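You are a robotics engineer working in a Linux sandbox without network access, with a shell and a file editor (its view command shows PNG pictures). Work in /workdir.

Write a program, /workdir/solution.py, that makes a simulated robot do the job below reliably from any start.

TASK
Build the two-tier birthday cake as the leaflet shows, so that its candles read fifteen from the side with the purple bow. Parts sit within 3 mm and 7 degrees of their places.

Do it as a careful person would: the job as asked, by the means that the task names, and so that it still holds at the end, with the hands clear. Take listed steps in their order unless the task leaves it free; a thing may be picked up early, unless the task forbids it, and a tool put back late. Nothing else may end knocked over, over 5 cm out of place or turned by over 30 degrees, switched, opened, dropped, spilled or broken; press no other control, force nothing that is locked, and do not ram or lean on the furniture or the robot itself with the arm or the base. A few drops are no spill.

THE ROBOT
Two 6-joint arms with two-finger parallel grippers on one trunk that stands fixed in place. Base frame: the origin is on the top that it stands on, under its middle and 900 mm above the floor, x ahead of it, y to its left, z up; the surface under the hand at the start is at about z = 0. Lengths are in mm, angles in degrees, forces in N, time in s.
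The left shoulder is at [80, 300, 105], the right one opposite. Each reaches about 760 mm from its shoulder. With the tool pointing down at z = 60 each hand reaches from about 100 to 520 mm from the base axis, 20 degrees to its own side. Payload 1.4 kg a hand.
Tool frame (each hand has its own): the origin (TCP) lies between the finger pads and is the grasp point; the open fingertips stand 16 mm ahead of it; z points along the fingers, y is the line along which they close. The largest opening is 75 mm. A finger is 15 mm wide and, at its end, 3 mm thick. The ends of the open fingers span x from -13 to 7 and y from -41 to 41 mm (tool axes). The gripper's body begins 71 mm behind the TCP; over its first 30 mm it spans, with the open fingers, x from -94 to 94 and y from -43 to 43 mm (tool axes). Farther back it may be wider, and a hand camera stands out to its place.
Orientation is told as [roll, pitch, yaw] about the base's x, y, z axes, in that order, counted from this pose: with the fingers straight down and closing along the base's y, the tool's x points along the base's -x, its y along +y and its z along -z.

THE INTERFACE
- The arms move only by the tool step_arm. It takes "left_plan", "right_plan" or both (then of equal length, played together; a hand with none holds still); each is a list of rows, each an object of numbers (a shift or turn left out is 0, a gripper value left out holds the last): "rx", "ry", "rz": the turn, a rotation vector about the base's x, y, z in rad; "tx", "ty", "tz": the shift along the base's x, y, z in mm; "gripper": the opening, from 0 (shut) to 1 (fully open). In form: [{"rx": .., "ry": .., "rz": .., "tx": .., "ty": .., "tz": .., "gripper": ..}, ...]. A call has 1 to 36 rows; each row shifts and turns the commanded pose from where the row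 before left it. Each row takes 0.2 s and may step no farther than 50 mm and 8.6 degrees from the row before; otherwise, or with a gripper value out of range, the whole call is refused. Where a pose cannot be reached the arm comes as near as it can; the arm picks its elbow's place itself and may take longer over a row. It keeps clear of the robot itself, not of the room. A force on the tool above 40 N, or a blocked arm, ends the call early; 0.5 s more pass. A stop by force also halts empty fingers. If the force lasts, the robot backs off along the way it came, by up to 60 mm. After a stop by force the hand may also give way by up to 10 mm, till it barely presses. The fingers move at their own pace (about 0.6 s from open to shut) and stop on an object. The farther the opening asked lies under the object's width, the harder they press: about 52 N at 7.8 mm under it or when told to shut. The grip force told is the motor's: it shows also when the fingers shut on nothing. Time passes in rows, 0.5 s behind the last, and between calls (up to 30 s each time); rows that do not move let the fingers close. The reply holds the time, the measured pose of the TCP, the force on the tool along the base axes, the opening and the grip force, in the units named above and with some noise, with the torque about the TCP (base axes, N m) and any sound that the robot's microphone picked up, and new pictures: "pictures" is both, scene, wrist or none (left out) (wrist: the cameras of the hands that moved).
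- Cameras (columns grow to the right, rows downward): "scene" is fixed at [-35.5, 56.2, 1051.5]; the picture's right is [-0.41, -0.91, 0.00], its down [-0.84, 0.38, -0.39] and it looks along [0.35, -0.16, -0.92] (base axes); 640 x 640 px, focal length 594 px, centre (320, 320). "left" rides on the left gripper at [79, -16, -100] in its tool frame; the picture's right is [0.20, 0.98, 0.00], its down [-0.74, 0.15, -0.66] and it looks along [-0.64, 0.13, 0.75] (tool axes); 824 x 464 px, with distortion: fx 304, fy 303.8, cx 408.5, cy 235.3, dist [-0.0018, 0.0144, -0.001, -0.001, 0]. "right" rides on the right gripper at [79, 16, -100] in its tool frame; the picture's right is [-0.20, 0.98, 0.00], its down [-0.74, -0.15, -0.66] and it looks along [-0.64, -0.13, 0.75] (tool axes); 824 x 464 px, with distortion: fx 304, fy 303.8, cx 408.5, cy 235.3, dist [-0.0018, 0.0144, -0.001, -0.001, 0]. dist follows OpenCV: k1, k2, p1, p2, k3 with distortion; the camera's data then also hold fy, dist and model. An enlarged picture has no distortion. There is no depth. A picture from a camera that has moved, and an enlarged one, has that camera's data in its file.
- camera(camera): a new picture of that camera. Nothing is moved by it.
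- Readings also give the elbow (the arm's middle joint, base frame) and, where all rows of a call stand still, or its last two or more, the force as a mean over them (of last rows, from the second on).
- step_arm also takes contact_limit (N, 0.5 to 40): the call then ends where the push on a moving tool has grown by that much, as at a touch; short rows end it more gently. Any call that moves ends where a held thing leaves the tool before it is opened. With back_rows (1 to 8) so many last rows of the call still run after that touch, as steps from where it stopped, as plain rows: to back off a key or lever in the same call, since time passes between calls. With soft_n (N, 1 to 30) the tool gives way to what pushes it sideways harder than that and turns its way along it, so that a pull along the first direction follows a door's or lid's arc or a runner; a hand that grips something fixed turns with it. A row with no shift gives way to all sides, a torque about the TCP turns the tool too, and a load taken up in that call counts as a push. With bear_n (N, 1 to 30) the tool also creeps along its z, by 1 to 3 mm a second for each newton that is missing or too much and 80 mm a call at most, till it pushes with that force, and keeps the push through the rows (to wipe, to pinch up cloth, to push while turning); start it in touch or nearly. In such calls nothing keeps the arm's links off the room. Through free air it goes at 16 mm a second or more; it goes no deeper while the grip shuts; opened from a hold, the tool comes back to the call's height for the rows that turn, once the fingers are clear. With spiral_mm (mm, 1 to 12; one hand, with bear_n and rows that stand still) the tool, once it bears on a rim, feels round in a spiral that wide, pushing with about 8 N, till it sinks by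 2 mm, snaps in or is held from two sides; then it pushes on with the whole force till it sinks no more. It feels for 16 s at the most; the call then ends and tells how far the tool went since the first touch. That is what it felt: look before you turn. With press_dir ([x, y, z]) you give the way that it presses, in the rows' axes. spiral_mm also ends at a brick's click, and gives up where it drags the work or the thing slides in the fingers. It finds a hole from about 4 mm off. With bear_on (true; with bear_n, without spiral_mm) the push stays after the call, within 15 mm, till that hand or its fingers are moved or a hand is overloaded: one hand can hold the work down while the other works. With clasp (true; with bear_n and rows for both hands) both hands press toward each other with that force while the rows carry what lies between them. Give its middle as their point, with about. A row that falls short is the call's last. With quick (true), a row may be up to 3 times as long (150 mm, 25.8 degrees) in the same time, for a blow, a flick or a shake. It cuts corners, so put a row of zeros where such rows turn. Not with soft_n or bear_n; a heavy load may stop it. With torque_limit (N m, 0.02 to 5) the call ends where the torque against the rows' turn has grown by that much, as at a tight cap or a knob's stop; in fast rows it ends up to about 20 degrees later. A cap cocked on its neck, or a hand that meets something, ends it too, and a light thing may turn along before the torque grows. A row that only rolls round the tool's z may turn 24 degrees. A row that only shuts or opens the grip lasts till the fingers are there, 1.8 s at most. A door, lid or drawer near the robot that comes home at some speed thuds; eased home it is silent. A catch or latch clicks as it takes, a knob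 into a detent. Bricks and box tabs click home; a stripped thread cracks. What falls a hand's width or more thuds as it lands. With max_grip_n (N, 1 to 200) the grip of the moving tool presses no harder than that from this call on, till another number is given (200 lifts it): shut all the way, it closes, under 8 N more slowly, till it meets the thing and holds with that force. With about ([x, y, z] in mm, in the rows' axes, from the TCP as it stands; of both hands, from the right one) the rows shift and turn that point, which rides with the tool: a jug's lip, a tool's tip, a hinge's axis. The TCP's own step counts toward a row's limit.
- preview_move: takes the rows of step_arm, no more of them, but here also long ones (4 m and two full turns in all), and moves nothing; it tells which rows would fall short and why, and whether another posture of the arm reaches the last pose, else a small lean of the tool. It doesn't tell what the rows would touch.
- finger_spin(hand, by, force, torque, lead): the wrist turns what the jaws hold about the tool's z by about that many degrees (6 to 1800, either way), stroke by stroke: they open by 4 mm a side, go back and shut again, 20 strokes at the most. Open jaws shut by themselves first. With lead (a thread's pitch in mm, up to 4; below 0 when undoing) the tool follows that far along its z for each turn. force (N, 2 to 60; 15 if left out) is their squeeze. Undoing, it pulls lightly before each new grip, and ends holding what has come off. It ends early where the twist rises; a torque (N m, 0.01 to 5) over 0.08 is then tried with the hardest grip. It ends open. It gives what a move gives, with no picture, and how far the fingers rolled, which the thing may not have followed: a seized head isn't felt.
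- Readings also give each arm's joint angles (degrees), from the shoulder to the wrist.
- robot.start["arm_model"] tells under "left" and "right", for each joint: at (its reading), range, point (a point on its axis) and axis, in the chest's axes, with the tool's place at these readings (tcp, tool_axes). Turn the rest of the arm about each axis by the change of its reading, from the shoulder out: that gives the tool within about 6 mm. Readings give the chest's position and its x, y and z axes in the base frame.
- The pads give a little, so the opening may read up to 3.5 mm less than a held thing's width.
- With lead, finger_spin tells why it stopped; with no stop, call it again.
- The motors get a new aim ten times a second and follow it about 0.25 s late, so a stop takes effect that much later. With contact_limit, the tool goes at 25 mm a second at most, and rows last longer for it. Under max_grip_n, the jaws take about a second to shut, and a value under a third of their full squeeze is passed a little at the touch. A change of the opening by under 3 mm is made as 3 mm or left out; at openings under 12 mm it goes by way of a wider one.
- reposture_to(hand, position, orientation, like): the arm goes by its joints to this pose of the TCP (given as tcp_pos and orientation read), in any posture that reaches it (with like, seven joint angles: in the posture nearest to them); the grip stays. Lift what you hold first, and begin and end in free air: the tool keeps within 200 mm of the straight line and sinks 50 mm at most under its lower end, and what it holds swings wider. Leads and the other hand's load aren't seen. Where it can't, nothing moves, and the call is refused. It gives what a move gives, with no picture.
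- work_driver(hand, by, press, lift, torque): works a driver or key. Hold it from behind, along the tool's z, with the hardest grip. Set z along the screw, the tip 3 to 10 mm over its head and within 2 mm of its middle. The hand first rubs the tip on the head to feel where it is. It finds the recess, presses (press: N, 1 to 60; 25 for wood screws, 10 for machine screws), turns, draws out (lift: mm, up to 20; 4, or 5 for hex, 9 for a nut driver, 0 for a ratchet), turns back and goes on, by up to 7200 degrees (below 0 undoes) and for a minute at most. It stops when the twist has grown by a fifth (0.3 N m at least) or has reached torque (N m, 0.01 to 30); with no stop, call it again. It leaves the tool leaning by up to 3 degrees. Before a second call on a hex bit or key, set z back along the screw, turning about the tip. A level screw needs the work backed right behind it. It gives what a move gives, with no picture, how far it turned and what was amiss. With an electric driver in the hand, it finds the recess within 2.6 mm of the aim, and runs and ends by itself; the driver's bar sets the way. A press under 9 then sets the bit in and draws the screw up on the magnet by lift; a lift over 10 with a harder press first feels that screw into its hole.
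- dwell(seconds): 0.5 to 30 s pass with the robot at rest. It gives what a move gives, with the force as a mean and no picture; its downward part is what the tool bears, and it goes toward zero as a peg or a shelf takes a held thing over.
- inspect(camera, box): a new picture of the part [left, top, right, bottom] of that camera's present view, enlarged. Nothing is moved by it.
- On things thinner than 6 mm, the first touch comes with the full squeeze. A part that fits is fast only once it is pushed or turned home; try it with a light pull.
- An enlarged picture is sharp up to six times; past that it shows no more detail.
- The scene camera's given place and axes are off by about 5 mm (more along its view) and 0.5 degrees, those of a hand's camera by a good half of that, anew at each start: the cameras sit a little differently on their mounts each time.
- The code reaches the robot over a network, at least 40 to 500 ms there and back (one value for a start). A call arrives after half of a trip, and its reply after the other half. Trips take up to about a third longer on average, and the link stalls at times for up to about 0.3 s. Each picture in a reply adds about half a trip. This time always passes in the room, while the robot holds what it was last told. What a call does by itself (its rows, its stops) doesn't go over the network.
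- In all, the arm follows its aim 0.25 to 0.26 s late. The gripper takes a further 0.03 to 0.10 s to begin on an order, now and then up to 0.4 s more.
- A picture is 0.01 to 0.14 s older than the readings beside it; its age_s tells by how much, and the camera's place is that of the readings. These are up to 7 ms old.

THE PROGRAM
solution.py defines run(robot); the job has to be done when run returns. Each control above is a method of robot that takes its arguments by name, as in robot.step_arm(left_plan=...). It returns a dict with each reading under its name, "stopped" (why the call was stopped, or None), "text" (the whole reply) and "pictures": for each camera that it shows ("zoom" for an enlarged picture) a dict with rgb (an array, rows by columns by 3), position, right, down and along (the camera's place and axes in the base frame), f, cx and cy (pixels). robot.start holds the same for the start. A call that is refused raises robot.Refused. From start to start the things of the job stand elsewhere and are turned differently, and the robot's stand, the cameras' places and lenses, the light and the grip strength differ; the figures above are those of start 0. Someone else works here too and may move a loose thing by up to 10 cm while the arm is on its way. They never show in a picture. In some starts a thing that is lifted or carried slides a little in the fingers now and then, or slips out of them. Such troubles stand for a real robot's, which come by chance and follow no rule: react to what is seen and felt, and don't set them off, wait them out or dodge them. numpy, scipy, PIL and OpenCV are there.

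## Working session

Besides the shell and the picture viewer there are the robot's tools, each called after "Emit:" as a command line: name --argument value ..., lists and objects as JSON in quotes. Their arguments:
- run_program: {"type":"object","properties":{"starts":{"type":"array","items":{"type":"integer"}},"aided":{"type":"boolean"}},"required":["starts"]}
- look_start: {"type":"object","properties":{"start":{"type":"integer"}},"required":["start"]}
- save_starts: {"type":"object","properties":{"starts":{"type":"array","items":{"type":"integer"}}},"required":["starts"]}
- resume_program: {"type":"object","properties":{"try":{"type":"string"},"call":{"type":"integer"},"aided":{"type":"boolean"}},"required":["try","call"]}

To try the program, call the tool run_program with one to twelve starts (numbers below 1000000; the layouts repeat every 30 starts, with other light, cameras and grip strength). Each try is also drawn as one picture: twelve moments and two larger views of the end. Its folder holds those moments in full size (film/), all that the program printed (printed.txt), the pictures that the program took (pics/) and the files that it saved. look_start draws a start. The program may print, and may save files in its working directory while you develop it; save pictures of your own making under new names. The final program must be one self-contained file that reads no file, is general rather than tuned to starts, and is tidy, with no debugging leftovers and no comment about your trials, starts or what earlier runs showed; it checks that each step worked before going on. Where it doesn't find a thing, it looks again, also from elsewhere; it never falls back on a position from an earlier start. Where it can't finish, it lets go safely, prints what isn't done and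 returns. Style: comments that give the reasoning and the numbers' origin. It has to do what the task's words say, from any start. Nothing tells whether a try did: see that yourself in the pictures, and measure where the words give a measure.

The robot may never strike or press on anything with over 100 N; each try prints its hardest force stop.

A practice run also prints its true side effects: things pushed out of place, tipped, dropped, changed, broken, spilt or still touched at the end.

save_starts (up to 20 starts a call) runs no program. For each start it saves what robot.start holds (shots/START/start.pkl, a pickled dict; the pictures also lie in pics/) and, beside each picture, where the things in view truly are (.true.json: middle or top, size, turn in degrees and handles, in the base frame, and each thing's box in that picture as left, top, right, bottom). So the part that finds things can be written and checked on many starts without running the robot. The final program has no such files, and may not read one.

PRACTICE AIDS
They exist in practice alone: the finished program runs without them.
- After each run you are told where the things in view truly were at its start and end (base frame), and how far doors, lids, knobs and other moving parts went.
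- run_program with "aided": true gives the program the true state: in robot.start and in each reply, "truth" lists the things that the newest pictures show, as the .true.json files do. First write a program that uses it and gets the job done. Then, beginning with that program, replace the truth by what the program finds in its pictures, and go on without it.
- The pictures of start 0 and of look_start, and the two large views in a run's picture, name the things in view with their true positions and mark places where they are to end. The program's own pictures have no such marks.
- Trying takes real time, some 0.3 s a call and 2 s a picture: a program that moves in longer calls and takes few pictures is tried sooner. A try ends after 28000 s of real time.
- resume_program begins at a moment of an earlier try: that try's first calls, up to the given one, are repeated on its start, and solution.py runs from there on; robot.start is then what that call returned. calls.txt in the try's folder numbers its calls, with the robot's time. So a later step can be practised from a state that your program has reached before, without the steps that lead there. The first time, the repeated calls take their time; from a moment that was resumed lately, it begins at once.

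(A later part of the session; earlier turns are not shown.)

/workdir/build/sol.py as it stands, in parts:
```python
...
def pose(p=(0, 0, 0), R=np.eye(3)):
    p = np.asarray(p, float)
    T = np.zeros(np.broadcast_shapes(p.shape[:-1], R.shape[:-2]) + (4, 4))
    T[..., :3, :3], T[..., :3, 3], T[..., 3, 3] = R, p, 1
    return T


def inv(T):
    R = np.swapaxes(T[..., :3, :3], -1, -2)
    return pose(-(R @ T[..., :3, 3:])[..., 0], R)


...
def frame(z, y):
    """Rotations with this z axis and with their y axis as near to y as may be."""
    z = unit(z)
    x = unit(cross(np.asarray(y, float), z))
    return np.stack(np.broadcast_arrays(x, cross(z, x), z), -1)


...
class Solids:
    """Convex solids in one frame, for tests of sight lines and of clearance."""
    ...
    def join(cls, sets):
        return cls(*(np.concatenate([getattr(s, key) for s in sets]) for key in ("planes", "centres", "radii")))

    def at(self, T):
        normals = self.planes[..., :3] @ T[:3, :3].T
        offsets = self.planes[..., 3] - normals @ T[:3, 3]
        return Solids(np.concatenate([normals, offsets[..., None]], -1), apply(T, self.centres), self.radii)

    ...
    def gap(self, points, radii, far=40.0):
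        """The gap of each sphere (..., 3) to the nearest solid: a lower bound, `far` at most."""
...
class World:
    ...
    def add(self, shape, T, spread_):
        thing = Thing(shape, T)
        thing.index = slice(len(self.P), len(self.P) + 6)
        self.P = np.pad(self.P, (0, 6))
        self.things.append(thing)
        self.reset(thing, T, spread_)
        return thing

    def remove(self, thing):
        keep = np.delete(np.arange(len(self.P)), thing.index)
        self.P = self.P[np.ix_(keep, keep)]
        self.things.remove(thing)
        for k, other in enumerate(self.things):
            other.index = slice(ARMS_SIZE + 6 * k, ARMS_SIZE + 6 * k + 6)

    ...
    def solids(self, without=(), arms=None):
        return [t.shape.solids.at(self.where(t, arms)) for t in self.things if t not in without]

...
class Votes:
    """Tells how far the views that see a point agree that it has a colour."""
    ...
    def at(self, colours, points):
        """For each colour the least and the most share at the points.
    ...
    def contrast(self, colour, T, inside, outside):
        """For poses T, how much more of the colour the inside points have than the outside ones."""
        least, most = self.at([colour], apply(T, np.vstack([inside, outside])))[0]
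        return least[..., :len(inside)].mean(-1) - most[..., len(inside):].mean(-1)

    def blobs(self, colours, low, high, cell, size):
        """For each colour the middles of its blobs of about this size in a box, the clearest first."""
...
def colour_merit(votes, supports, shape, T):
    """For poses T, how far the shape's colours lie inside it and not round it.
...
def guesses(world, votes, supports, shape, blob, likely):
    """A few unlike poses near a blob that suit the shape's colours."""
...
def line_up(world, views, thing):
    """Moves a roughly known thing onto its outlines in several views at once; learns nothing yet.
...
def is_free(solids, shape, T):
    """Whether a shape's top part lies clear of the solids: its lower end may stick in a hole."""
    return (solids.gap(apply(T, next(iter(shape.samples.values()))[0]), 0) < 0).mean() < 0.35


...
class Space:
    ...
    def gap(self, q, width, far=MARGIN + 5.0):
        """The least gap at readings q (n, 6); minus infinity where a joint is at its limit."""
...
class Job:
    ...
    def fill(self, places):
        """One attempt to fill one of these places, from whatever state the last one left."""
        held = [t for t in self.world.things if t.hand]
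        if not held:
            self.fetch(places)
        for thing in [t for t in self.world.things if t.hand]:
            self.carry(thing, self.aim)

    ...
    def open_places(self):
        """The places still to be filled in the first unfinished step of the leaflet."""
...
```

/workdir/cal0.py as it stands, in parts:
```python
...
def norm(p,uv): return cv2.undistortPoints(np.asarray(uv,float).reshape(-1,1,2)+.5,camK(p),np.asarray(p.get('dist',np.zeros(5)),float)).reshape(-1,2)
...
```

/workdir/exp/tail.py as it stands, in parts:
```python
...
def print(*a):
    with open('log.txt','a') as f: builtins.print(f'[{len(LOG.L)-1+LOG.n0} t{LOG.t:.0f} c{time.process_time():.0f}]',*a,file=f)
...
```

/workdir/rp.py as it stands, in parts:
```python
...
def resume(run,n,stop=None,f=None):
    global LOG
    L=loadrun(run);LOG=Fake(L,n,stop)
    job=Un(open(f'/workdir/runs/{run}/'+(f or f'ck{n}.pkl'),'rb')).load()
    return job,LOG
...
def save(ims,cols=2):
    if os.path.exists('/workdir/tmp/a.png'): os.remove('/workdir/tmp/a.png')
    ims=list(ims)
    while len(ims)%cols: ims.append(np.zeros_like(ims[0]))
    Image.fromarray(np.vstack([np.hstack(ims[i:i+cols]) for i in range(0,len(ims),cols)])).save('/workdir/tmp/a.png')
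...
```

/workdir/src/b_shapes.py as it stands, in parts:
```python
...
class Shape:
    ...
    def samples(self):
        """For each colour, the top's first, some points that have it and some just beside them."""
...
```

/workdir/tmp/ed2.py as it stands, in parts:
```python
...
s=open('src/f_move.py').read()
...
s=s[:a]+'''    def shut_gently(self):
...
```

```bash
cd /workdir; cat rp.py; ls runs/054_start283/pics | sed -n '1,400p' | grep png | awk -F_ '{print $1}' | tr '\n' ' '; ls runs/054_start283/*.pkl; cat runs/054_start283/log.txt | grep -v "  see" | awk '{n=substr($1,2)+0; if(n>=200&&n<=383)print}' | cut -c1-210 | head -40
```

```text
# replay helpers: run the present code against the logged replies of a run
from dv import *
import sol
_t=open('/workdir/exp/tail.py').read()
_t=_t.split('_measure=')[0].replace('def print','def print_')
_t=_t.replace(",BOTTLE_CAP)",")")
exec(_t)
class End(Exception): pass
class Fake:
    class Refused(Exception): pass
    def __init__(s,L,n,stop=None): s.L=L;s.n=n;s.start=L[0][2];s.stop=stop;s.truth=[]
    def __getattr__(s,name):
        if name.startswith('__'): raise AttributeError(name)
        def f(**k):
            s.n+=1
            if s.n>=len(s.L) or (s.stop and s.n>s.stop): raise End
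            n,kk,r=s.L[s.n]
            if n!=name or ('pictures' in kk)!=('pictures' in k): raise End(f'diverged at {s.n}: {n} {name}')
            if r['pictures']: s.truth=r.get('truth',[])
            return r
        return f
def resume(run,n,stop=None,f=None):
    global LOG
    L=loadrun(run);LOG=Fake(L,n,stop)
    job=Un(open(f'/workdir/runs/{run}/'+(f or f'ck{n}.pkl'),'rb')).load()
    return job,LOG
def show(w,view,things,s=1.5):
    im=None
    for t in things:
        l=w.fit(view,t)
        if l is not None: im=draw(view,l,im,s);print(t.shape.name,'share %.2f n%d/%d'%(l.share,l.count,l.whole),(l.twist*[1,1,1,57,57,57]).round(1))
        else: print(t.shape.name,'none')
    return im if im is not None else draw(view,None,None,s)
def save(ims,cols=2):
    if os.path.exists('/workdir/tmp/a.png'): os.remove('/workdir/tmp/a.png')
    ims=list(ims)
    while len(ims)%cols: ims.append(np.zeros_like(ims[0]))
    Image.fromarray(np.vstack([np.hstack(ims[i:i+cols]) for i in range(0,len(ims),cols)])).save('/workdir/tmp/a.png')
def stateat(L,n):
    st={}
    for _,k,r in L[:n+1]:
        if 'left_tcp_pos' in r:
            for h in HANDS:
                q=inverse(h,tool_reading(r,h));tr=np.zeros(6)
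                if h in st: tr=np.clip(st[h].travel+(q-st[h].q)/(.5*DEG),-1,1)
                st[h]=ArmState(q,tr,r[h+'_gripper_width'])
    return st
def scaled(shape,M):
    ms=[]
    for m in shape.marks:
        k=Mark(m.points@M,m.colour,True,m.rough)
        if (k.outward*m.outward).sum()<0: k.outward=-k.outward
        ms.append(k)
    s=Shape(shape.name,[Piece(p.corners@M,p.colour,p.rough) for p in shape.pieces],ms);s.middle=shape.middle
    return s
def fitscale(w,v,t,d,ratios,others=(1,),sp=(1.5,1.5,1.5,2,2,2)):
    out=[];P=w.P.copy();w.loosen(t,sp);e=cross(d,UP)
    for r in ratios:
        for o in others:
            t.shape=scaled(SMALL_CAKE,np.eye(3)-(1-r)*np.outer(d,d)-(1-o)*np.outer(e,e));l=w.fit(v,t)
            if l is not None:
                res=np.sqrt(np.average(np.minimum(l.edges**2,2)))
                out.append((round(l.share,2),round(r,3),o,l))
    t.shape=SMALL_CAKE;w.P=P
    return sorted(out,key=lambda x:-x[0])
000 000 000 002 006 012 015 017 020 023 026 029 032 039 042 045 047 050 053 055 058 061 064 066 073 077 080 086 091 096 101 105 112 118 119 122 123 132 133 138 139 143 146 154 159 160 163 164 174 175 180 181 185 188 194 200 201 204 205 217 218 223 224 227 231 238 244 245 248 257 265 266 269 270 280 281 286 287 295 298 305 309 316 321 327 332 337 343 348 351 356 361 366 370 374 380 384 387 392 397 403 407 413 417 420 425 430 436 439 444 448 454 457 460 463 466 471 477 482 485 488 493 499 504 509 514 517 523 528 533 538 543 547 552 557 560 565 568 574 579 584 589 592 598 601 607 610 617 620 621 624 625 628 629 638 639 642 651 654 655 660 661 664 665 668 669 672 674 677 678 686 687 692 693 698 701 710 715 716 719 721 733 734 739 740 743 747 756 761 762 765 776 779 780 783 784 787 788 793 794 runs/054_start283/ck111.pkl
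runs/054_start283/ck150.pkl
runs/054_start283/ck190.pkl
runs/054_start283/ck249.pkl
runs/054_start283/ck382.pkl
runs/054_start283/ck529.pkl
runs/054_start283/ck545.pkl
runs/054_start283/ck635.pkl
runs/054_start283/ck681.pkl
runs/054_start283/ck72.pkl
runs/054_start283/ck783.pkl
runs/054_start283/log.pkl
[200 t404 c99] shut (12.9, 18.0) (0s)
[203 t407 c99] gauge w (0s)
[203 t407 c101] plan_held pillar right cost 5.0 w24 z90 lean 30 at [223. -51. 117.] (2s)
[209 t423 c102] gauge w (0s)
[212 t426 c102] gauge w (0s)
[216 t432 c102] shut (23.0, 21.0) (0s)
[221 t437 c102] gauge w (0s)
[221 t437 c102] plan_held pillar right cost 0.5 w25 z90 lean 31 at None (0s)
[227 t456 c102] change_side True (0s)
[229 t458 c103] gauge w doubt 0.31 (0s)
[233 t462 c103] gauge w doubt 0.29 (0s)
[235 t464 c103] poke (array([ 0.1, -0.5, -6.6]), [-0.8, -1.7, -2.1]) (0s)
[243 t471 c103] gauge w doubt 0.45 (0s)
[243 t471 c103] let go [ 0.3 -0.5 -1. ] [1.0, 3.8, 2.7]
[249 t478 c103] sits pillar True [-0.1 -0.2 -1.1] tilt 0.2 
[249 t478 c103] sits pillar True [-0.1 -0.2 -1.1] tilt 0.2 
[249 t478 c103] sits pillar True [-0.1 -0.2 -1.1] tilt 0.2 
[249 t478 c103] checkpoint 249
[249 t478 c105] plan_pick yellow rose right cost 3.6 w30 z45 lean 20 at None from [ 153. -431.   23.] tilt 13 (1s)
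[269 t534 c107] find_missing [] (1s)
[275 t555 c114] find_missing [('crown', 0.73, [249, -414, 23], 82)] (6s)
[275 t555 c114] seek everywhere
[287 t593 c115] find_missing [] (0s)
[382 t832 c126] find_missing [('yellow rose', 0.68, [388, 40, 12], 25)] (7s)
[382 t832 c126] seek yellow rose (22s)
[382 t832 c126] checkpoint 382
[382 t832 c128] plan_pick yellow rose left cost 6.0 w30 z45 lean 10 at None from [393.  32.  -9.] tilt 25 (0s)
```

```bash
cd /workdir; sed -n '1,75p' src/d_find.py
```

```text
# ---------------------------------------------------------------- finding things

ON_TABLE = (8, 8, 0.2, 0.1, 0.1, 4)     # the doubt about a flat thing just found: it cannot tip or float


def spot_big_cake(world, view):
    """The large cake in the camera's frame, up to quarter turns, from the holes in its top."""
    pink = likeness(cv2.GaussianBlur(view.rgb, (0, 0), 0.7) / view.cast, "pink") > 0.5
    contours, tree = cv2.findContours(pink.astype(np.uint8), cv2.RETR_CCOMP, cv2.CHAIN_APPROX_NONE)
    spots = []
    for contour, links in zip(contours, tree[0] if contours else ()):
        if links[3] >= 0 and len(contour) > 12:
            centre, (short, long_), _ = cv2.fitEllipse(contour)
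            if short > 0.25 * long_ and abs(cv2.contourArea(contour) / (np.pi * short * long_ / 4) - 1) < 0.1:
                spots.append(centre)
    if len(spots) < 6:
        return None
    camera, rays = world.camera(view), view.rays(spots)
    down = rays @ camera[:3, :3].T
    rays, down = rays[down[:, 2] < -0.1], down[down[:, 2] < -0.1]
    on_top = (camera[:3, 3] + down * ((BIG_TOP - camera[2, 3]) / down[:, 2:])) @ (1, 1j, 0)
    holes = np.array([(x, y, BIG_TOP) for x, y in PILLAR_HOLES + sum(ROSE_HOLES.values(), [])])
    model, best = holes @ (1, 1j, 0), None
    # Any two spots may be neighbouring pillar holes; the other holes have to bear that out.
    for a, b in itertools.permutations(on_top, 2):
        turn = (b - a) / (model[1] - model[0])
        if 0.75 < abs(turn) < 1.3:
            apart = np.abs((a + (model - model[0]) * turn)[:, None] - on_top)
            cost = np.minimum(apart.min(1), 14).sum()
            if (apart.min(1) < 14).sum() >= 6 and (best is None or cost < best[0]):
                best = cost, apart.min(1) < 14, apart.argmin(1), a - model[0] * turn, np.angle(turn)
    if best is None:
        return None
    _, found, match, centre, yaw = best
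    start = to_twist(inv(camera) @ pose((centre.real, centre.imag, 0), rot(2, yaw)))
    _, turn, shift = cv2.solvePnP(holes[found], rays[match[found], :2].copy(), np.eye(3), None,
                                  start[3:].copy(), start[:3].copy(), True)
    T = from_twist(np.r_[shift.ravel(), turn.ravel()])
    seen = apply(T, holes[found])
    return T if np.abs(seen / seen[:, 2:] - rays[match[found]]).max() * view.f[0] < 2 else None


def quarter_turn_nearest(T, like):
    return T @ pose(R=rot(2, np.round(to_twist(inv(T) @ like)[5] / (np.pi / 2)) * np.pi / 2))


def upright(T):
    return pose((T[0, 3], T[1, 3], 0), rot(2, np.arctan2(T[1, 0] - T[0, 1], T[0, 0] + T[1, 1])))


class Votes:
    """Tells how far the views that see a point agree that it has a colour."""

    def __init__(self, world, views):
        self.views = []
        boards = world.named(*BOARDS.values())
        for view in views:
            camera = world.camera(view)
            # The depth of the known solids, with and without the boards, at every sixth pixel.
            coarse = np.stack(np.meshgrid(*(np.arange(0, n + 5, 6) for n in view.size)), -1)
            rays = unit(view.rays(coarse)) @ camera[:3, :3].T
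            depth, other = (np.minimum(solids.first_hit(camera[:3, 3], rays, 2), 5000).reshape(coarse.shape[:2])
                            for solids in (world.blockers(view), world.blockers(view, boards)))
            # The cakes, the leaflet and the arms have the parts' colours too: a vote for a point
            # in front of them counts little.
            worth = np.where(other < np.minimum(depth + 1, 5000), 0.15, 1)
            self.views.append((view, camera.astype(np.float32), np.dstack([depth, worth]).astype(np.float32)))

    def at(self, colours, points):
        """For each colour the least and the most share at the points.

        Half a view is added that doubts the colour, or grants it: where little is seen, neither
        a part nor free space is believed.
        """
        flat = points.reshape(-1, points.shape[-2], 3).astype(np.float32)
```

```bash
cd /workdir; cat > tmp/yr.py <<'E'
import sys;sys.path.insert(0,'/workdir')
from rp import *
run='054_start283'
job,LOG=resume(run,382)
L=LOG.L
w=job.world
t=[t for t in w.things if t.shape.name=='yellow rose'];print([( (x.T@x.shape.middle)[:3,3].round(),x.score) for x in t])
ims=[]
for n in (384,387,392,397,403,407):
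    r=L[n][2]
    for c,p in r['pictures'].items():
        tt=[x for x in r.get('truth',[]) if 'yellow' in x['name']]
        print(n,c,[(x['centre'],x.get('tilt')) for x in tt])
        P=np.array([389,36,17.])-p['position'];u=p['cx']+p['f']*(P@p['right'])/(P@p['along']);v=p['cy']+p['f']*(P@p['down'])/(P@p['along'])
        im=p['rgb'];M=np.array([[3,0,200-3*u],[0,3,200-3*v]]);ims.append(cv2.warpAffine(np.ascontiguousarray(im),M,(400,400),flags=cv2.INTER_CUBIC))
save(ims,3)
E
SRC=src_bak_054 python3 tmp/yr.py; sed -n '75,112p' src/d_find.py
```

```text
[(array([322., 182.,  13.]), np.float64(0.8729104445368591)), (array([388.,  40.,  12.]), np.float64(0.6817068555027969))]
387 left [([310.0, 191.0, 32.0], 137), ([389.0, 36.0, 17.0], 65)]
407 left [([310.0, 191.0, 32.0], 137), ([389.0, 36.0, 17.0], 65)]
        flat = points.reshape(-1, points.shape[-2], 3).astype(np.float32)
        sums = np.zeros((len(colours), 2) + flat.shape[:2], np.float32)
        for view, camera, known in self.views:
            local = (flat - camera[:3, 3]) @ camera[:3, :3]
            pixels = view.pixels(local)
            shown = view.shows(pixels)
            if not shown.any():
                continue
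            distance = np.sqrt(np.einsum("ijk,ijk->ij", local, local))
            depth, worth = cv2.split(cv2.remap(known, pixels / 6, None, cv2.INTER_NEAREST))
            shown &= distance < depth + 6
            weight, worth, rgb = np.minimum(1, 450 / distance[shown]), worth[shown], view.colours(pixels)[shown]
            for (ayes, total), colour in zip(sums, colours):
                like = likeness(rgb, colour)
                ayes[shown] += weight * like * worth
                total[shown] += weight * (1 - like * (1 - worth))
        return [((ayes + np.float32([0, 0.25])[:, None, None]) / (total + 0.5)).reshape((2,) + points.shape[:-1])
                for ayes, total in sums]

    def contrast(self, colour, T, inside, outside):
        """For poses T, how much more of the colour the inside points have than the outside ones."""
        least, most = self.at([colour], apply(T, np.vstack([inside, outside])))[0]
        return least[..., :len(inside)].mean(-1) - most[..., len(inside):].mean(-1)

    def blobs(self, colours, low, high, cell, size):
        """For each colour the middles of its blobs of about this size in a box, the clearest first."""
        cells = np.stack(np.meshgrid(*(np.arange(a, b + 0.01, cell, dtype=np.float32) for a, b in zip(low, high)),
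                                     indexing="ij"), -1)
        found = {}
        for colour, (least, most) in zip(colours, self.at(colours, cells)):
            clear = (ndimage.gaussian_filter(least, size / 5 / cell) - 0.7 * ndimage.gaussian_filter(most, 0.8 * size / cell))
            peaks = (clear == ndimage.maximum_filter(clear, int(1.5 * size / cell))) & (clear > 0.08)
            found[colour] = cells[peaks][np.argsort(-clear[peaks])].astype(float)
        return found


def find_flat(votes, colour, rim, xs, ys):
    """The level pose, facing the robot within 25 degrees, that has the colour just inside a rim."""
```

View /workdir/tmp/a.png

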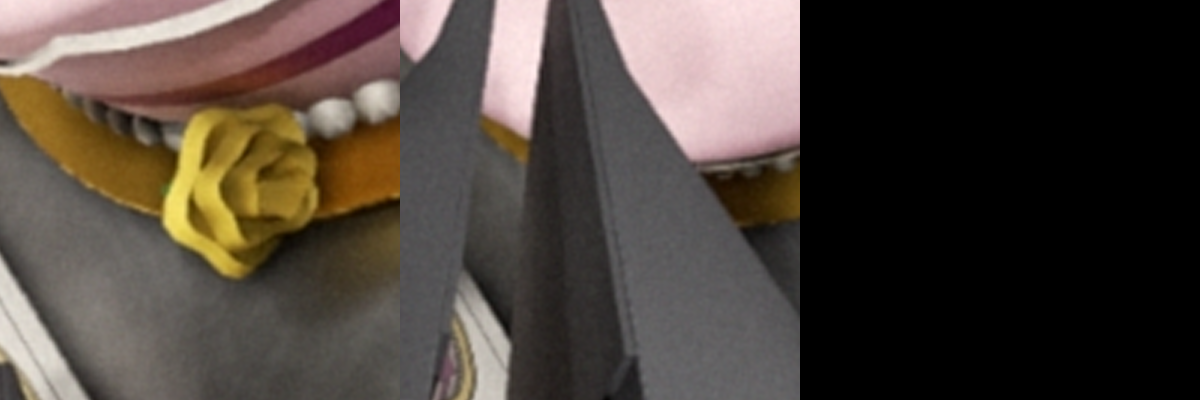

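```bash
cd /workdir; cat > tmp/yr.py <<'E'
import sys;sys.path.insert(0,'/workdir')
from rp import *
run='054_start283'
job,LOG=resume(run,382)
L=LOG.L
w=job.world
ims=[]
for n in range(383,417):
    r=L[n][2]
    for c,p in r['pictures'].items():
        P=np.array([389,36,17.])-p['position'];u=p['cx']+p['f']*(P@p['right'])/(P@p['along']);v=p['cy']+p['f']*(P@p['down'])/(P@p['along'])
        print(n,c,np.round(p['position']),round(u),round(v))
        im=p['rgb'];M=np.array([[2,0,150-2*u],[0,2,150-2*v]]);ims.append(cv2.warpAffine(np.ascontiguousarray(im),M,(300,300),flags=cv2.INTER_CUBIC))
save(ims,4)
fp=sol.find_parts
def spy(world,views,wanted,low,high,likely,ghosts=()):
    import pickle
    print('find_parts',[s.name for s in wanted],low,high,len(views))
    v=sol.Votes(world,views);b=v.blobs(['yellow'],low,high,6,20);print(b['yellow'][:6])
    print('votes at',v.at(['yellow'],np.array([[[389,36,20.],[383,36,20.],[389,30,20.],[389,42,20.],[395,36,20.]]]))[0].round(2).reshape(2,-1))
    known=Solids.join(world.solids());print('gap',known.gap(b['yellow'][:6],0))
    r=fp(world,views,wanted,low,high,likely,ghosts);print(r);return r
sol.find_parts=spy
LOG.stop=417
try: job.fill(job.open_places())
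except End as e: print('end',e)
E
SRC=src_bak_054 python3 tmp/yr.py
```

```text
387 left [339. 144. 183.] 492 136
390 left [502. 116. 223.] 445 140
395 right [396. -94. 283.] 282 149
399 right [ 452. -165.  187.] 557 152
404 left [392. 151. 301.] 581 198
407 left [321.  63. 289.] 436 274
410 left [445. 161. 221.] 126 168
413 left [142.  -3. 255.] 484 231
416 left [350.  68. 229.] 541 -35
find_parts ['yellow rose'] [348.11   0.24   6.  ] [428.11  80.24 280.  ] 4
[[390.11  48.24  24.  ]
 [396.11   0.24 114.  ]]
votes at [[0.36 0.38 0.06 0.6  0.08]
 [0.5  0.69 0.15 0.68 0.16]]
gap [17.63 34.17]
[]
find_parts ['yellow rose'] [253.11 -94.76   6.  ] [523.11 175.24 280.  ] 9
[[391.11  49.24  24.  ]
 [313.11 175.24  36.  ]
 [277.11  73.24  18.  ]
 [415.11 -10.76  18.  ]
 [367.11  91.24  90.  ]]
votes at [[0.67 0.55 0.12 0.58 0.17]
 [0.79 0.77 0.2  0.66 0.25]]
gap [19.02  4.6   9.35  9.65 40.  ]
[]
end 
```

View /workdir/tmp/a.png

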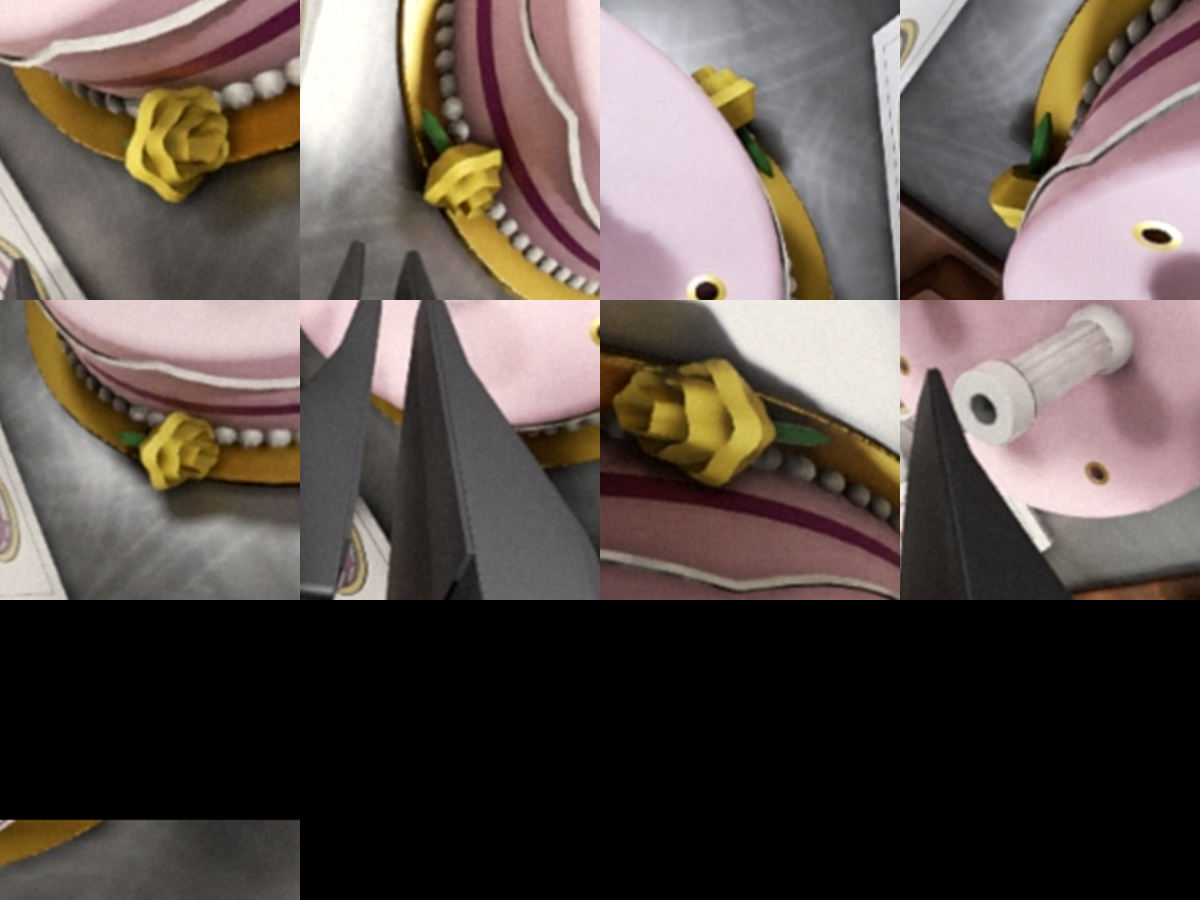

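```bash
cd /workdir; cat > tmp/yr.py <<'E'
import sys;sys.path.insert(0,'/workdir')
from rp import *
run='054_start283'
job,LOG=resume(run,382)
L=LOG.L
w=job.world
fp=sol.find_parts
ims=[]
def spy(world,views,wanted,low,high,likely,ghosts=()):
    import pickle
    print('find_parts',[s.name for s in wanted],low,high,len(views))
    v=sol.Votes(world,views);b=v.blobs(['yellow'],low,high,6,20)['yellow']
    known=Solids.join(world.solids());shape=wanted[0]
    G=sol.guesses(world,v,known,shape,b[0],likely);print('guesses',len(G))
    # true pose: head (391,49,22), centre (389,36,17)
    d=np.array([0.15,0.9,0.42]);d/=np.linalg.norm(d)
    T=pose((389,36,17),frame(d,(0,0,1.)))@inv(shape.middle)
    for k,T in enumerate(list(G)+[T]):
        m=sol.colour_merit(v,known,shape,T[None])[0]
        thing=world.add(shape,T,(3,3,7,8,8,8));share,fits=sol.line_up(world,views,thing)
        T2=thing.T;m2=sol.colour_merit(v,known,shape,T2[None])[0]
        print(k,(T@shape.middle)[:3,3].round(),T[:3,2].round(2),'merit %.2f'%m,'->',(T2@shape.middle)[:3,3].round(),T2[:3,2].round(2),'share %.2f merit %.2f'%(share,m2),[ (round(l.share,2),{c:round(x,2) for c,x in l.found.items()}) for _,l in fits],sol.is_free(known,shape,T2),[round(float(v.contrast(c,T2[None],*p)[0]),2) for c,p in shape.samples.items()])
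        world.remove(thing)
    r=fp(world,views,wanted,low,high,likely,ghosts);print(r);return r
sol.find_parts=spy
LOG.stop=417
try: job.fill(job.open_places())
except End as e: print('end',e)
E
SRC=src_bak_054 python3 tmp/yr.py; grep -n "def likeness" -B22 -A22 src/*.py | cut -d- -f3- | cut -c1-170; grep -n "ROSES = " -B12 -A6 src/b_shapes.py
```

```text
find_parts ['yellow rose'] [348.11   0.24   6.  ] [428.11  80.24 280.  ] 4
guesses 5
0 [399.  46.  21.] [-0.92  0.02  0.4 ] merit 0.18 -> [397.  46.  19.] [-0.98 -0.09  0.17] share 0.36 merit 0.04 [(0.39, {np.str_('green'): np.float64(0.08), np.str_('yellow'): np.float64(0.7)}), (0.45, {np.str_('green'): np.float64(0.08), np.str_('yellow'): np.float64(0.82)}), (0.33, {np.str_('green'): np.float64(0.08), np.str_('yellow'): np.float64(0.58)}), (0.44, {np.str_('green'): np.float64(0.11), np.str_('yellow'): np.float64(0.77)})] True [0.14, -0.06]
1 [387.  46.  33.] [ 0.26  0.09 -0.96] merit 0.16 -> [383.  43.  33.] [ 0.18  0.01 -0.98] share 0.49 merit 0.06 [(0.51, {np.str_('green'): np.float64(0.11), np.str_('yellow'): np.float64(0.91)}), (0.42, {np.str_('green'): np.float64(0.05), np.str_('yellow'): np.float64(0.8)}), (0.61, {np.str_('yellow'): np.float64(0.94)}), (0.65, {np.str_('yellow'): np.float64(0.88)})] True [0.2, -0.08]
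2 [400.  41.  30.] [-0.75  0.42 -0.5 ] merit 0.17 -> [394.  39.  26.] [-0.84  0.32 -0.44] share 0.47 merit 0.08 [(0.47, {np.str_('green'): np.float64(0.08), np.str_('yellow'): np.float64(0.86)}), (0.85, {np.str_('green'): np.float64(0.77), np.str_('yellow'): np.float64(0.93)}), (0.34, {np.str_('green'): np.float64(0.1), np.str_('yellow'): np.float64(0.57)}), (0.47, {np.str_('green'): np.float64(0.11), np.str_('yellow'): np.float64(0.83)})] True [0.18, -0.02]
3 [375.  47.  32.] [ 0.92 -0.02 -0.4 ] merit 0.04 -> [374.  42.  24.] [ 0.89  0.25 -0.38] share 0.59 merit -0.08 [(0.47, {np.str_('yellow'): np.float64(0.72)}), (0.55, {np.str_('yellow'): np.float64(0.76)}), (0.84, {np.str_('yellow'): np.float64(0.84)}), (0.8, {np.str_('yellow'): np.float64(0.8)})] True [0.22, -0.38]
4 [390.  46.  20.] [-0.  0.  1.] merit 0.16 -> [387.  43.  11.] [-0.18 -0.11  0.98] share 0.63 merit -0.08 [(0.5, {np.str_('green'): np.float64(0.05), np.str_('yellow'): np.float64(0.9)}), (0.49, {np.str_('green'): np.float64(0.14), np.str_('yellow'): np.float64(0.76)}), (0.9, {np.str_('yellow'): np.float64(0.92)}), (0.92, {np.str_('yellow'): np.float64(0.92)})] True [0.18, -0.15]
5 [389.  36.  17.] [0.15 0.9  0.42] merit 0.07 -> [385.  34.  17.] [-0.02  0.88  0.48] share 0.77 merit -0.00 [(0.89, {np.str_('yellow'): np.float64(0.89)}), (0.82, {np.str_('yellow'): np.float64(0.91)}), (0.78, {np.str_('yellow'): np.float64(0.82)}), (0.98, {np.str_('yellow'): np.float64(0.98)})] True [0.28, -0.28]
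[<sol.Thing object at 0x7f813ac75ac0>]
end diverged at 407: step_arm reposture_to
COLOURS = {
    "white": ((-0.09, 0.1, 0.05), (-0.12, 0.08, 0.05), (4.8, 9, 0.35)),
    "icing": ((-0.1, 0.5, 0.1), ANY, (4.6, 9, 0.3)),
    "pink": ((0.04, 0.6, 0.025), (-0.03, 0.3, 0.04), (4.2, 9, 0.3)),
    "wood": ((0.14, 0.8, 0.06), (-0.8, -0.03, 0.06), (2.8, 5.2, 0.2)),
    "gold": ((0.0, 0.7, 0.06), (-9, -0.55, 0.15), (3.3, 9, 0.3)),
    "yellow": ((-0.08, 0.3, 0.08), (-9, -0.45, 0.15), (4.0, 9, 0.3)),
    "red": ((0.75, 9, 0.15), (-0.25, 0.5, 0.1), ANY),
    "green": ((-9, -0.2, 0.1), (-9, -0.2, 0.1), (3.5, 9, 0.3)),
    "purple": ((0.35, 9, 0.15), (0.3, 9, 0.1), ANY),
    "label": ((-0.06, 0.9, 0.05), (-9, -0.08, 0.04), (4.4, 9, 0.3)),
    # In the gripper's shade, and lit by the pink cake, white looks like steel and yellow like wood.
    # Such ranges are no help in finding a thing, but they do for the inner side of an edge.
    "shaded white": ((-0.09, 0.18, 0.06), (-0.14, 0.1, 0.05), (4.2, 9, 0.9)),
    "shaded gold": ((0.0, 0.9, 0.08), (-9, -0.35, 0.2), (2.8, 9, 0.6)),
    "shaded yellow": ((-0.08, 0.7, 0.1), (-9, -0.3, 0.2), (2.8, 9, 0.8)),
    "shaded red": ((0.4, 9, 0.4), (-0.3, 0.7, 0.15), ANY),
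    "shaded green": ((-9, -0.05, 0.15), (-9, -0.05, 0.15), (2.4, 9, 0.8)),
    "shaded purple": ((0.2, 9, 0.2), (0.15, 9, 0.15), ANY),
}


src/c_vision.py:28:def likeness(rgb, colour):
    """How well white-balanced pixels fit a colour, from 0 to 1."""
    r, g, b = (np.log(rgb[..., k] + 6) for k in range(3))
    fit = 1
    for x, (low, high, width) in zip((r - g, b - g, g), COLOURS[colour]):
        fit = fit * np.clip(0.5 + np.minimum(x - low, high - x) / (2 * width), 0, 1)
    return fit


class View:
    """One picture of a hand camera, with the state of both arms when it was taken."""

    def __init__(self, hand, picture, arms):
        self.hand, self.arms = hand, arms
        self.rgb = np.ascontiguousarray(picture["rgb"][..., :3])
        self.f = np.float32([picture["f"], picture.get("fy", picture["f"])])
        self.centre = np.float32([picture["cx"], picture["cy"]]) - 0.5
        self.dist = np.float32(picture.get("dist", np.zeros(5)))
        self.size = np.array(self.rgb.shape[1::-1])
        # Steel, tiles and walls fill most of any picture and are grey: they show the colour cast.
        sample = self.rgb[::6, ::6].reshape(-1, 3).astype(np.float32) + 1
        grey = sample[(sample.min(1) > 50) & (sample.max(1) < 235) & (sample.max(1) < 1.3 * sample.min(1))]
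        self.cast = np.median(grey / grey[:, 1:2], axis=0) if len(grey) > 200 else np.ones(3, np.float32)
169-
170-BIG_TOP, SMALL_TOP, SMALL_PEG, CANDLE_PEG = 80.0, 62.0, 8.0, 18.0
171-PILLAR_HOLES = [(31.9 * a, 31.9 * b) for a in (1, -1) for b in (1, -1)]
172-ROSE_HOLES = {"yellow rose": [(78.8, 0.0), (-78.8, 0.0)], "red rose": [(0.0, 78.8), (0.0, -78.8)]}
173-SLOTS = {"candle 1": (30.0, -18.0), "candle 5": (30.0, 18.0)}
174-
175-BIG_CAKE = Shape("large cake", lathe([(0, 120), (3, 120), (3, 106), (12, 106), (12, 101), (BIG_TOP, 101)]), [
176-    *(Mark(circle(8, BIG_TOP, x, y), "icing", rough=0.5) for x, y in PILLAR_HOLES),
177-    *(Mark(circle(4, BIG_TOP, x, y, 12), "icing", rough=0.5) for holes in ROSE_HOLES.values() for x, y in holes),
178-    Mark(circle(119.8, 3.5, n=120), "gold", False, 0.7)])
179-PILLAR = Shape("pillar", lathe([(0, 3.5), (7, 7), (32, 7), (32, 12), (37, 12), (42, 9), (80, 9), (85, 12), (94, 12)],
180-                               "white"), round_=True)
181:ROSES = {name: Shape(name, lathe([(0, 1), (5, 2.55), (24, 2.55)], "green")
182-                     + lathe([(24, 7), (33, 15), (37, 15), (47, 7.5)], name.split()[0], rough=RAGGED), round_=True)
183-         for name in ROSE_HOLES}
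184-SMALL_CAKE = Shape("small cake", [
185-    *(p for x, y in PILLAR_HOLES for p in lathe([(0, 3), (SMALL_PEG, 4.5)], None, x, y)),
186-    *lathe([(SMALL_PEG, 71), (12, 71), (12, 59), (19, 59), (19, 55.7), (50, 55.7)]),
187-    *lathe([(SMALL_TOP, 5.9), (98, 5.9), (102, 4.6)], "white"),
```

```bash
cd /workdir; cat > tmp/yr.py <<'E'
import sys;sys.path.insert(0,'/workdir')
from rp import *
run='054_start283'
job,LOG=resume(run,382)
L=LOG.L
w=job.world
print(job.eyes.cake.T[:3,3])
fp=sol.find_parts
ims=[]
def spy(world,views,wanted,low,high,likely,ghosts=()):
    print('find_parts',[s.name for s in wanted],low,high,len(views))
    v=sol.Votes(world,views);b=v.blobs(['yellow'],low,high,6,20)['yellow']
    known=Solids.join(world.solids());shape=wanted[0]
    st=world.rng.bit_generator.state
    G=sol.guesses(world,v,known,shape,b[0],likely);print('guesses',len(G))
    d=np.array([-0.9,0.1,0.42]);d/=np.linalg.norm(d)
    T=pose((389,36,17),frame(d,(0,0,1.)))@inv(shape.middle)
    for k,T in enumerate(list(G)+[T]):
      for dd in ((3,3,7,8,8,8),(7,7,7,12,12,12)):
        m=sol.colour_merit(v,known,shape,T[None])[0]
        thing=world.add(shape,T,dd);share,fits=sol.line_up(world,views,thing)
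        T2=thing.T;m2=sol.colour_merit(v,known,shape,T2[None])[0]
        print(k,(T@shape.middle)[:3,3].round(),T[:3,2].round(2),'merit %.2f'%m,'->',(T2@shape.middle)[:3,3].round(),T2[:3,2].round(2),'share %.2f merit %.2f'%(share,m2),' '.join('%.0f/%.0f'%(100*l.found.get('green',-.01),100*l.found.get('yellow',-.01)) for _,l in fits),[round(float(v.contrast(c,T2[None],*p)[0]),2) for c,p in shape.samples.items()])
        world.remove(thing)
    world.rng.bit_generator.state=st
    return []
sol.find_parts=spy
LOG.stop=417
try: job.fill(job.open_places())
except End as e: print('end',e)
E
SRC=src_bak_054 python3 tmp/yr.py; grep -n "def search" -A26 src/c_vision.py
```

```text
[303.23 -38.94   0.05]
find_parts ['yellow rose'] [348.11   0.24   6.  ] [428.11  80.24 280.  ] 4
guesses 5
0 [399.  46.  21.] [-0.92  0.02  0.4 ] merit 0.18 -> [397.  46.  19.] [-0.98 -0.09  0.17] share 0.36 merit 0.04 8/70 8/82 8/58 11/77 [0.14, -0.06]
0 [399.  46.  21.] [-0.92  0.02  0.4 ] merit 0.18 -> [390.  34.  16.] [-0.48  0.75  0.45] share 0.79 merit 0.10 -1/90 95/92 86/93 85/90 [0.15, 0.06]
1 [387.  46.  33.] [ 0.26  0.09 -0.96] merit 0.16 -> [382.  45.  32.] [ 0.16  0.01 -0.99] share 0.48 merit 0.05 14/84 8/79 -1/95 -1/90 [0.18, -0.08]
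1 [387.  46.  33.] [ 0.26  0.09 -0.96] merit 0.16 -> [382.  47.  32.] [ 0.12 -0.15 -0.98] share 0.44 merit 0.05 13/91 6/81 13/92 4/87 [0.17, -0.07]
2 [400.  41.  30.] [-0.75  0.42 -0.5 ] merit 0.17 -> [396.  41.  29.] [-0.85  0.32 -0.43] share 0.46 merit 0.13 9/80 81/94 10/48 11/84 [0.28, -0.02]
2 [400.  41.  30.] [-0.75  0.42 -0.5 ] merit 0.17 -> [394.  36.  22.] [-0.79  0.58 -0.19] share 0.47 merit 0.09 7/81 61/84 11/75 18/91 [0.22, -0.04]
3 [375.  47.  32.] [ 0.92 -0.02 -0.4 ] merit 0.04 -> [374.  42.  24.] [ 0.89  0.24 -0.38] share 0.60 merit -0.08 -1/74 -1/73 -1/87 -1/79 [0.21, -0.38]
3 [375.  47.  32.] [ 0.92 -0.02 -0.4 ] merit 0.04 -> [374.  41.  23.] [ 0.93  0.28 -0.25] share 0.62 merit -0.10 -1/79 -1/77 -1/82 -1/77 [0.22, -0.42]
4 [390.  46.  20.] [-0.  0.  1.] merit 0.16 -> [387.  43.  10.] [-0.17 -0.05  0.98] share 0.64 merit -0.11 -1/89 -1/75 -1/90 -1/92 [0.16, -0.18]
4 [390.  46.  20.] [-0.  0.  1.] merit 0.16 -> [387.  44.   9.] [-0.31  0.04  0.95] share 0.67 merit -0.09 -1/87 13/82 -1/87 -1/99 [0.15, -0.11]
5 [389.  36.  17.] [-0.9   0.1   0.42] merit -0.14 -> [391.  34.  17.] [-0.58  0.74  0.35] share 0.70 merit 0.17 23/77 82/88 76/93 -1/89 [0.17, 0.17]
5 [389.  36.  17.] [-0.9   0.1   0.42] merit -0.14 -> [391.  35.  17.] [-0.54  0.75  0.38] share 0.75 merit 0.16 -1/83 85/90 84/93 92/97 [0.19, 0.13]
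find_parts ['yellow rose'] [253.11 -94.76   6.  ] [523.11 175.24 280.  ] 9
guesses 5
0 [397.  55.  16.] [-0.6  -0.41  0.69] merit 0.23 -> [391.  46.  11.] [-0.6  -0.25  0.76] share 0.46 merit 0.11 10/87 8/88 8/75 15/84 13/86 20/88 [0.34, -0.05]
0 [397.  55.  16.] [-0.6  -0.41  0.69] merit 0.23 -> [388.  42.   8.] [-0.37  0.24  0.9 ] share 0.71 merit -0.01 -1/80 -1/76 -1/84 -1/81 -1/89 -1/100 [0.28, -0.1]
1 [388.  46.  31.] [ 0.    0.13 -0.99] merit 0.20 -> [384.  45.  32.] [-0.09 -0.02 -1.  ] share 0.44 merit 0.13 10/83 8/83 10/80 14/82 9/89 13/91 [0.3, -0.05]
1 [388.  46.  31.] [ 0.    0.13 -0.99] merit 0.20 -> [384.  46.  32.] [-0.11 -0.05 -0.99] share 0.44 merit 0.13 9/82 10/86 11/80 17/84 8/81 10/96 [0.31, -0.05]
2 [399.  37.  28.] [-0.83  0.53 -0.18] merit 0.22 -> [394.  36.  21.] [-0.81  0.56 -0.17] share 0.50 merit 0.12 12/81 42/88 62/85 39/68 11/61 18/86 [0.24, -0.0]
2 [399.  37.  28.] [-0.83  0.53 -0.18] merit 0.22 -> [390.  34.  16.] [-0.53  0.75  0.39] share 0.79 merit 0.21 -1/82 86/92 92/89 81/93 84/97 86/93 [0.24, 0.17]
3 [382.  44.  33.] [ 0.6   0.41 -0.69] merit 0.08 -> [379.  42.  30.] [ 0.44  0.13 -0.89] share 0.55 merit 0.08 5/84 5/90 7/78 5/84 -1/93 -1/88 [0.34, -0.18]
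3 [382.  44.  33.] [ 0.6   0.41 -0.69] merit 0.08 -> [378.  43.  30.] [ 0.47  0.09 -0.88] share 0.55 merit 0.12 6/84 6/87 6/77 6/73 -1/95 -1/87 [0.38, -0.14]
4 [390.  45.  22.] [-0.  0.  1.] merit 0.18 -> [383.  44.   8.] [ 0.04 -0.07  1.  ] share 0.73 merit -0.15 -1/79 -1/89 -1/87 -1/89 -1/87 -1/91 [0.13, -0.19]
4 [390.  45.  22.] [-0.  0.  1.] merit 0.18 -> [386.  45.  10.] [-0.14 -0.23  0.96] share 0.58 merit -0.05 8/87 11/87 12/77 -1/84 -1/85 -1/90 [0.2, -0.1]
5 [389.  36.  17.] [-0.9   0.1   0.42] merit -0.07 -> [391.  32.  17.] [-0.53  0.68  0.5 ] share 0.81 merit 0.24 -1/80 93/90 100/91 97/62 90/95 83/93 [0.3, 0.19]
5 [389.  36.  17.] [-0.9   0.1   0.42] merit -0.07 -> [390.  35.  16.] [-0.5   0.77  0.4 ] share 0.79 merit 0.23 -1/87 92/90 86/90 85/93 86/93 92/88 [0.3, 0.15]
end 
203:def search(sets, twist, spread_, rng):
204-    """The twist, within the spread, that puts most of these Lines on edges (cross-entropy method)."""
205-    root = np.linalg.cholesky(spread_ + 1e-12 * np.eye(6))
206-    mean, cloud = np.linalg.solve(root, twist), np.eye(6) * 1.2
207-    for blur in np.linspace(1, 0, 5):
208-        tries = np.vstack([mean, mean + rng.standard_normal((400, 6)) @ cloud.T])
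209-        merit = -0.5 * (tries ** 2).sum(1)
210-        for lines in sets:
211-            shifts = np.rint((tries @ root.T - twist) @ lines.J.T).astype(int) + lines.reach + 1
212-            merit += 60 * lines.field(blur)[np.arange(lines.count), np.clip(shifts, 0, 2 * lines.reach + 2)] @ lines.worth
213-        best = tries[np.argsort(-merit)[:25]]
214-        mean, cloud = best[0], np.linalg.cholesky(np.cov(best.T) + 1e-4 * np.eye(6))
215-    return root @ mean
216-
217-
218-# ---------------------------------------------------------------- the filter
219-
220-class ArmState:
221-    """An arm at one moment: joint readings, their last direction of travel, opening and load."""
222-
223-    def __init__(self, q, travel, width, load=0.0):
224-        self.q, self.travel, self.width, self.load = q, travel, width, load
225-
226-
227-class Thing:
228-    """A shape with its pose: in the base frame, or in the tool frame of the hand that holds it."""
229-
```

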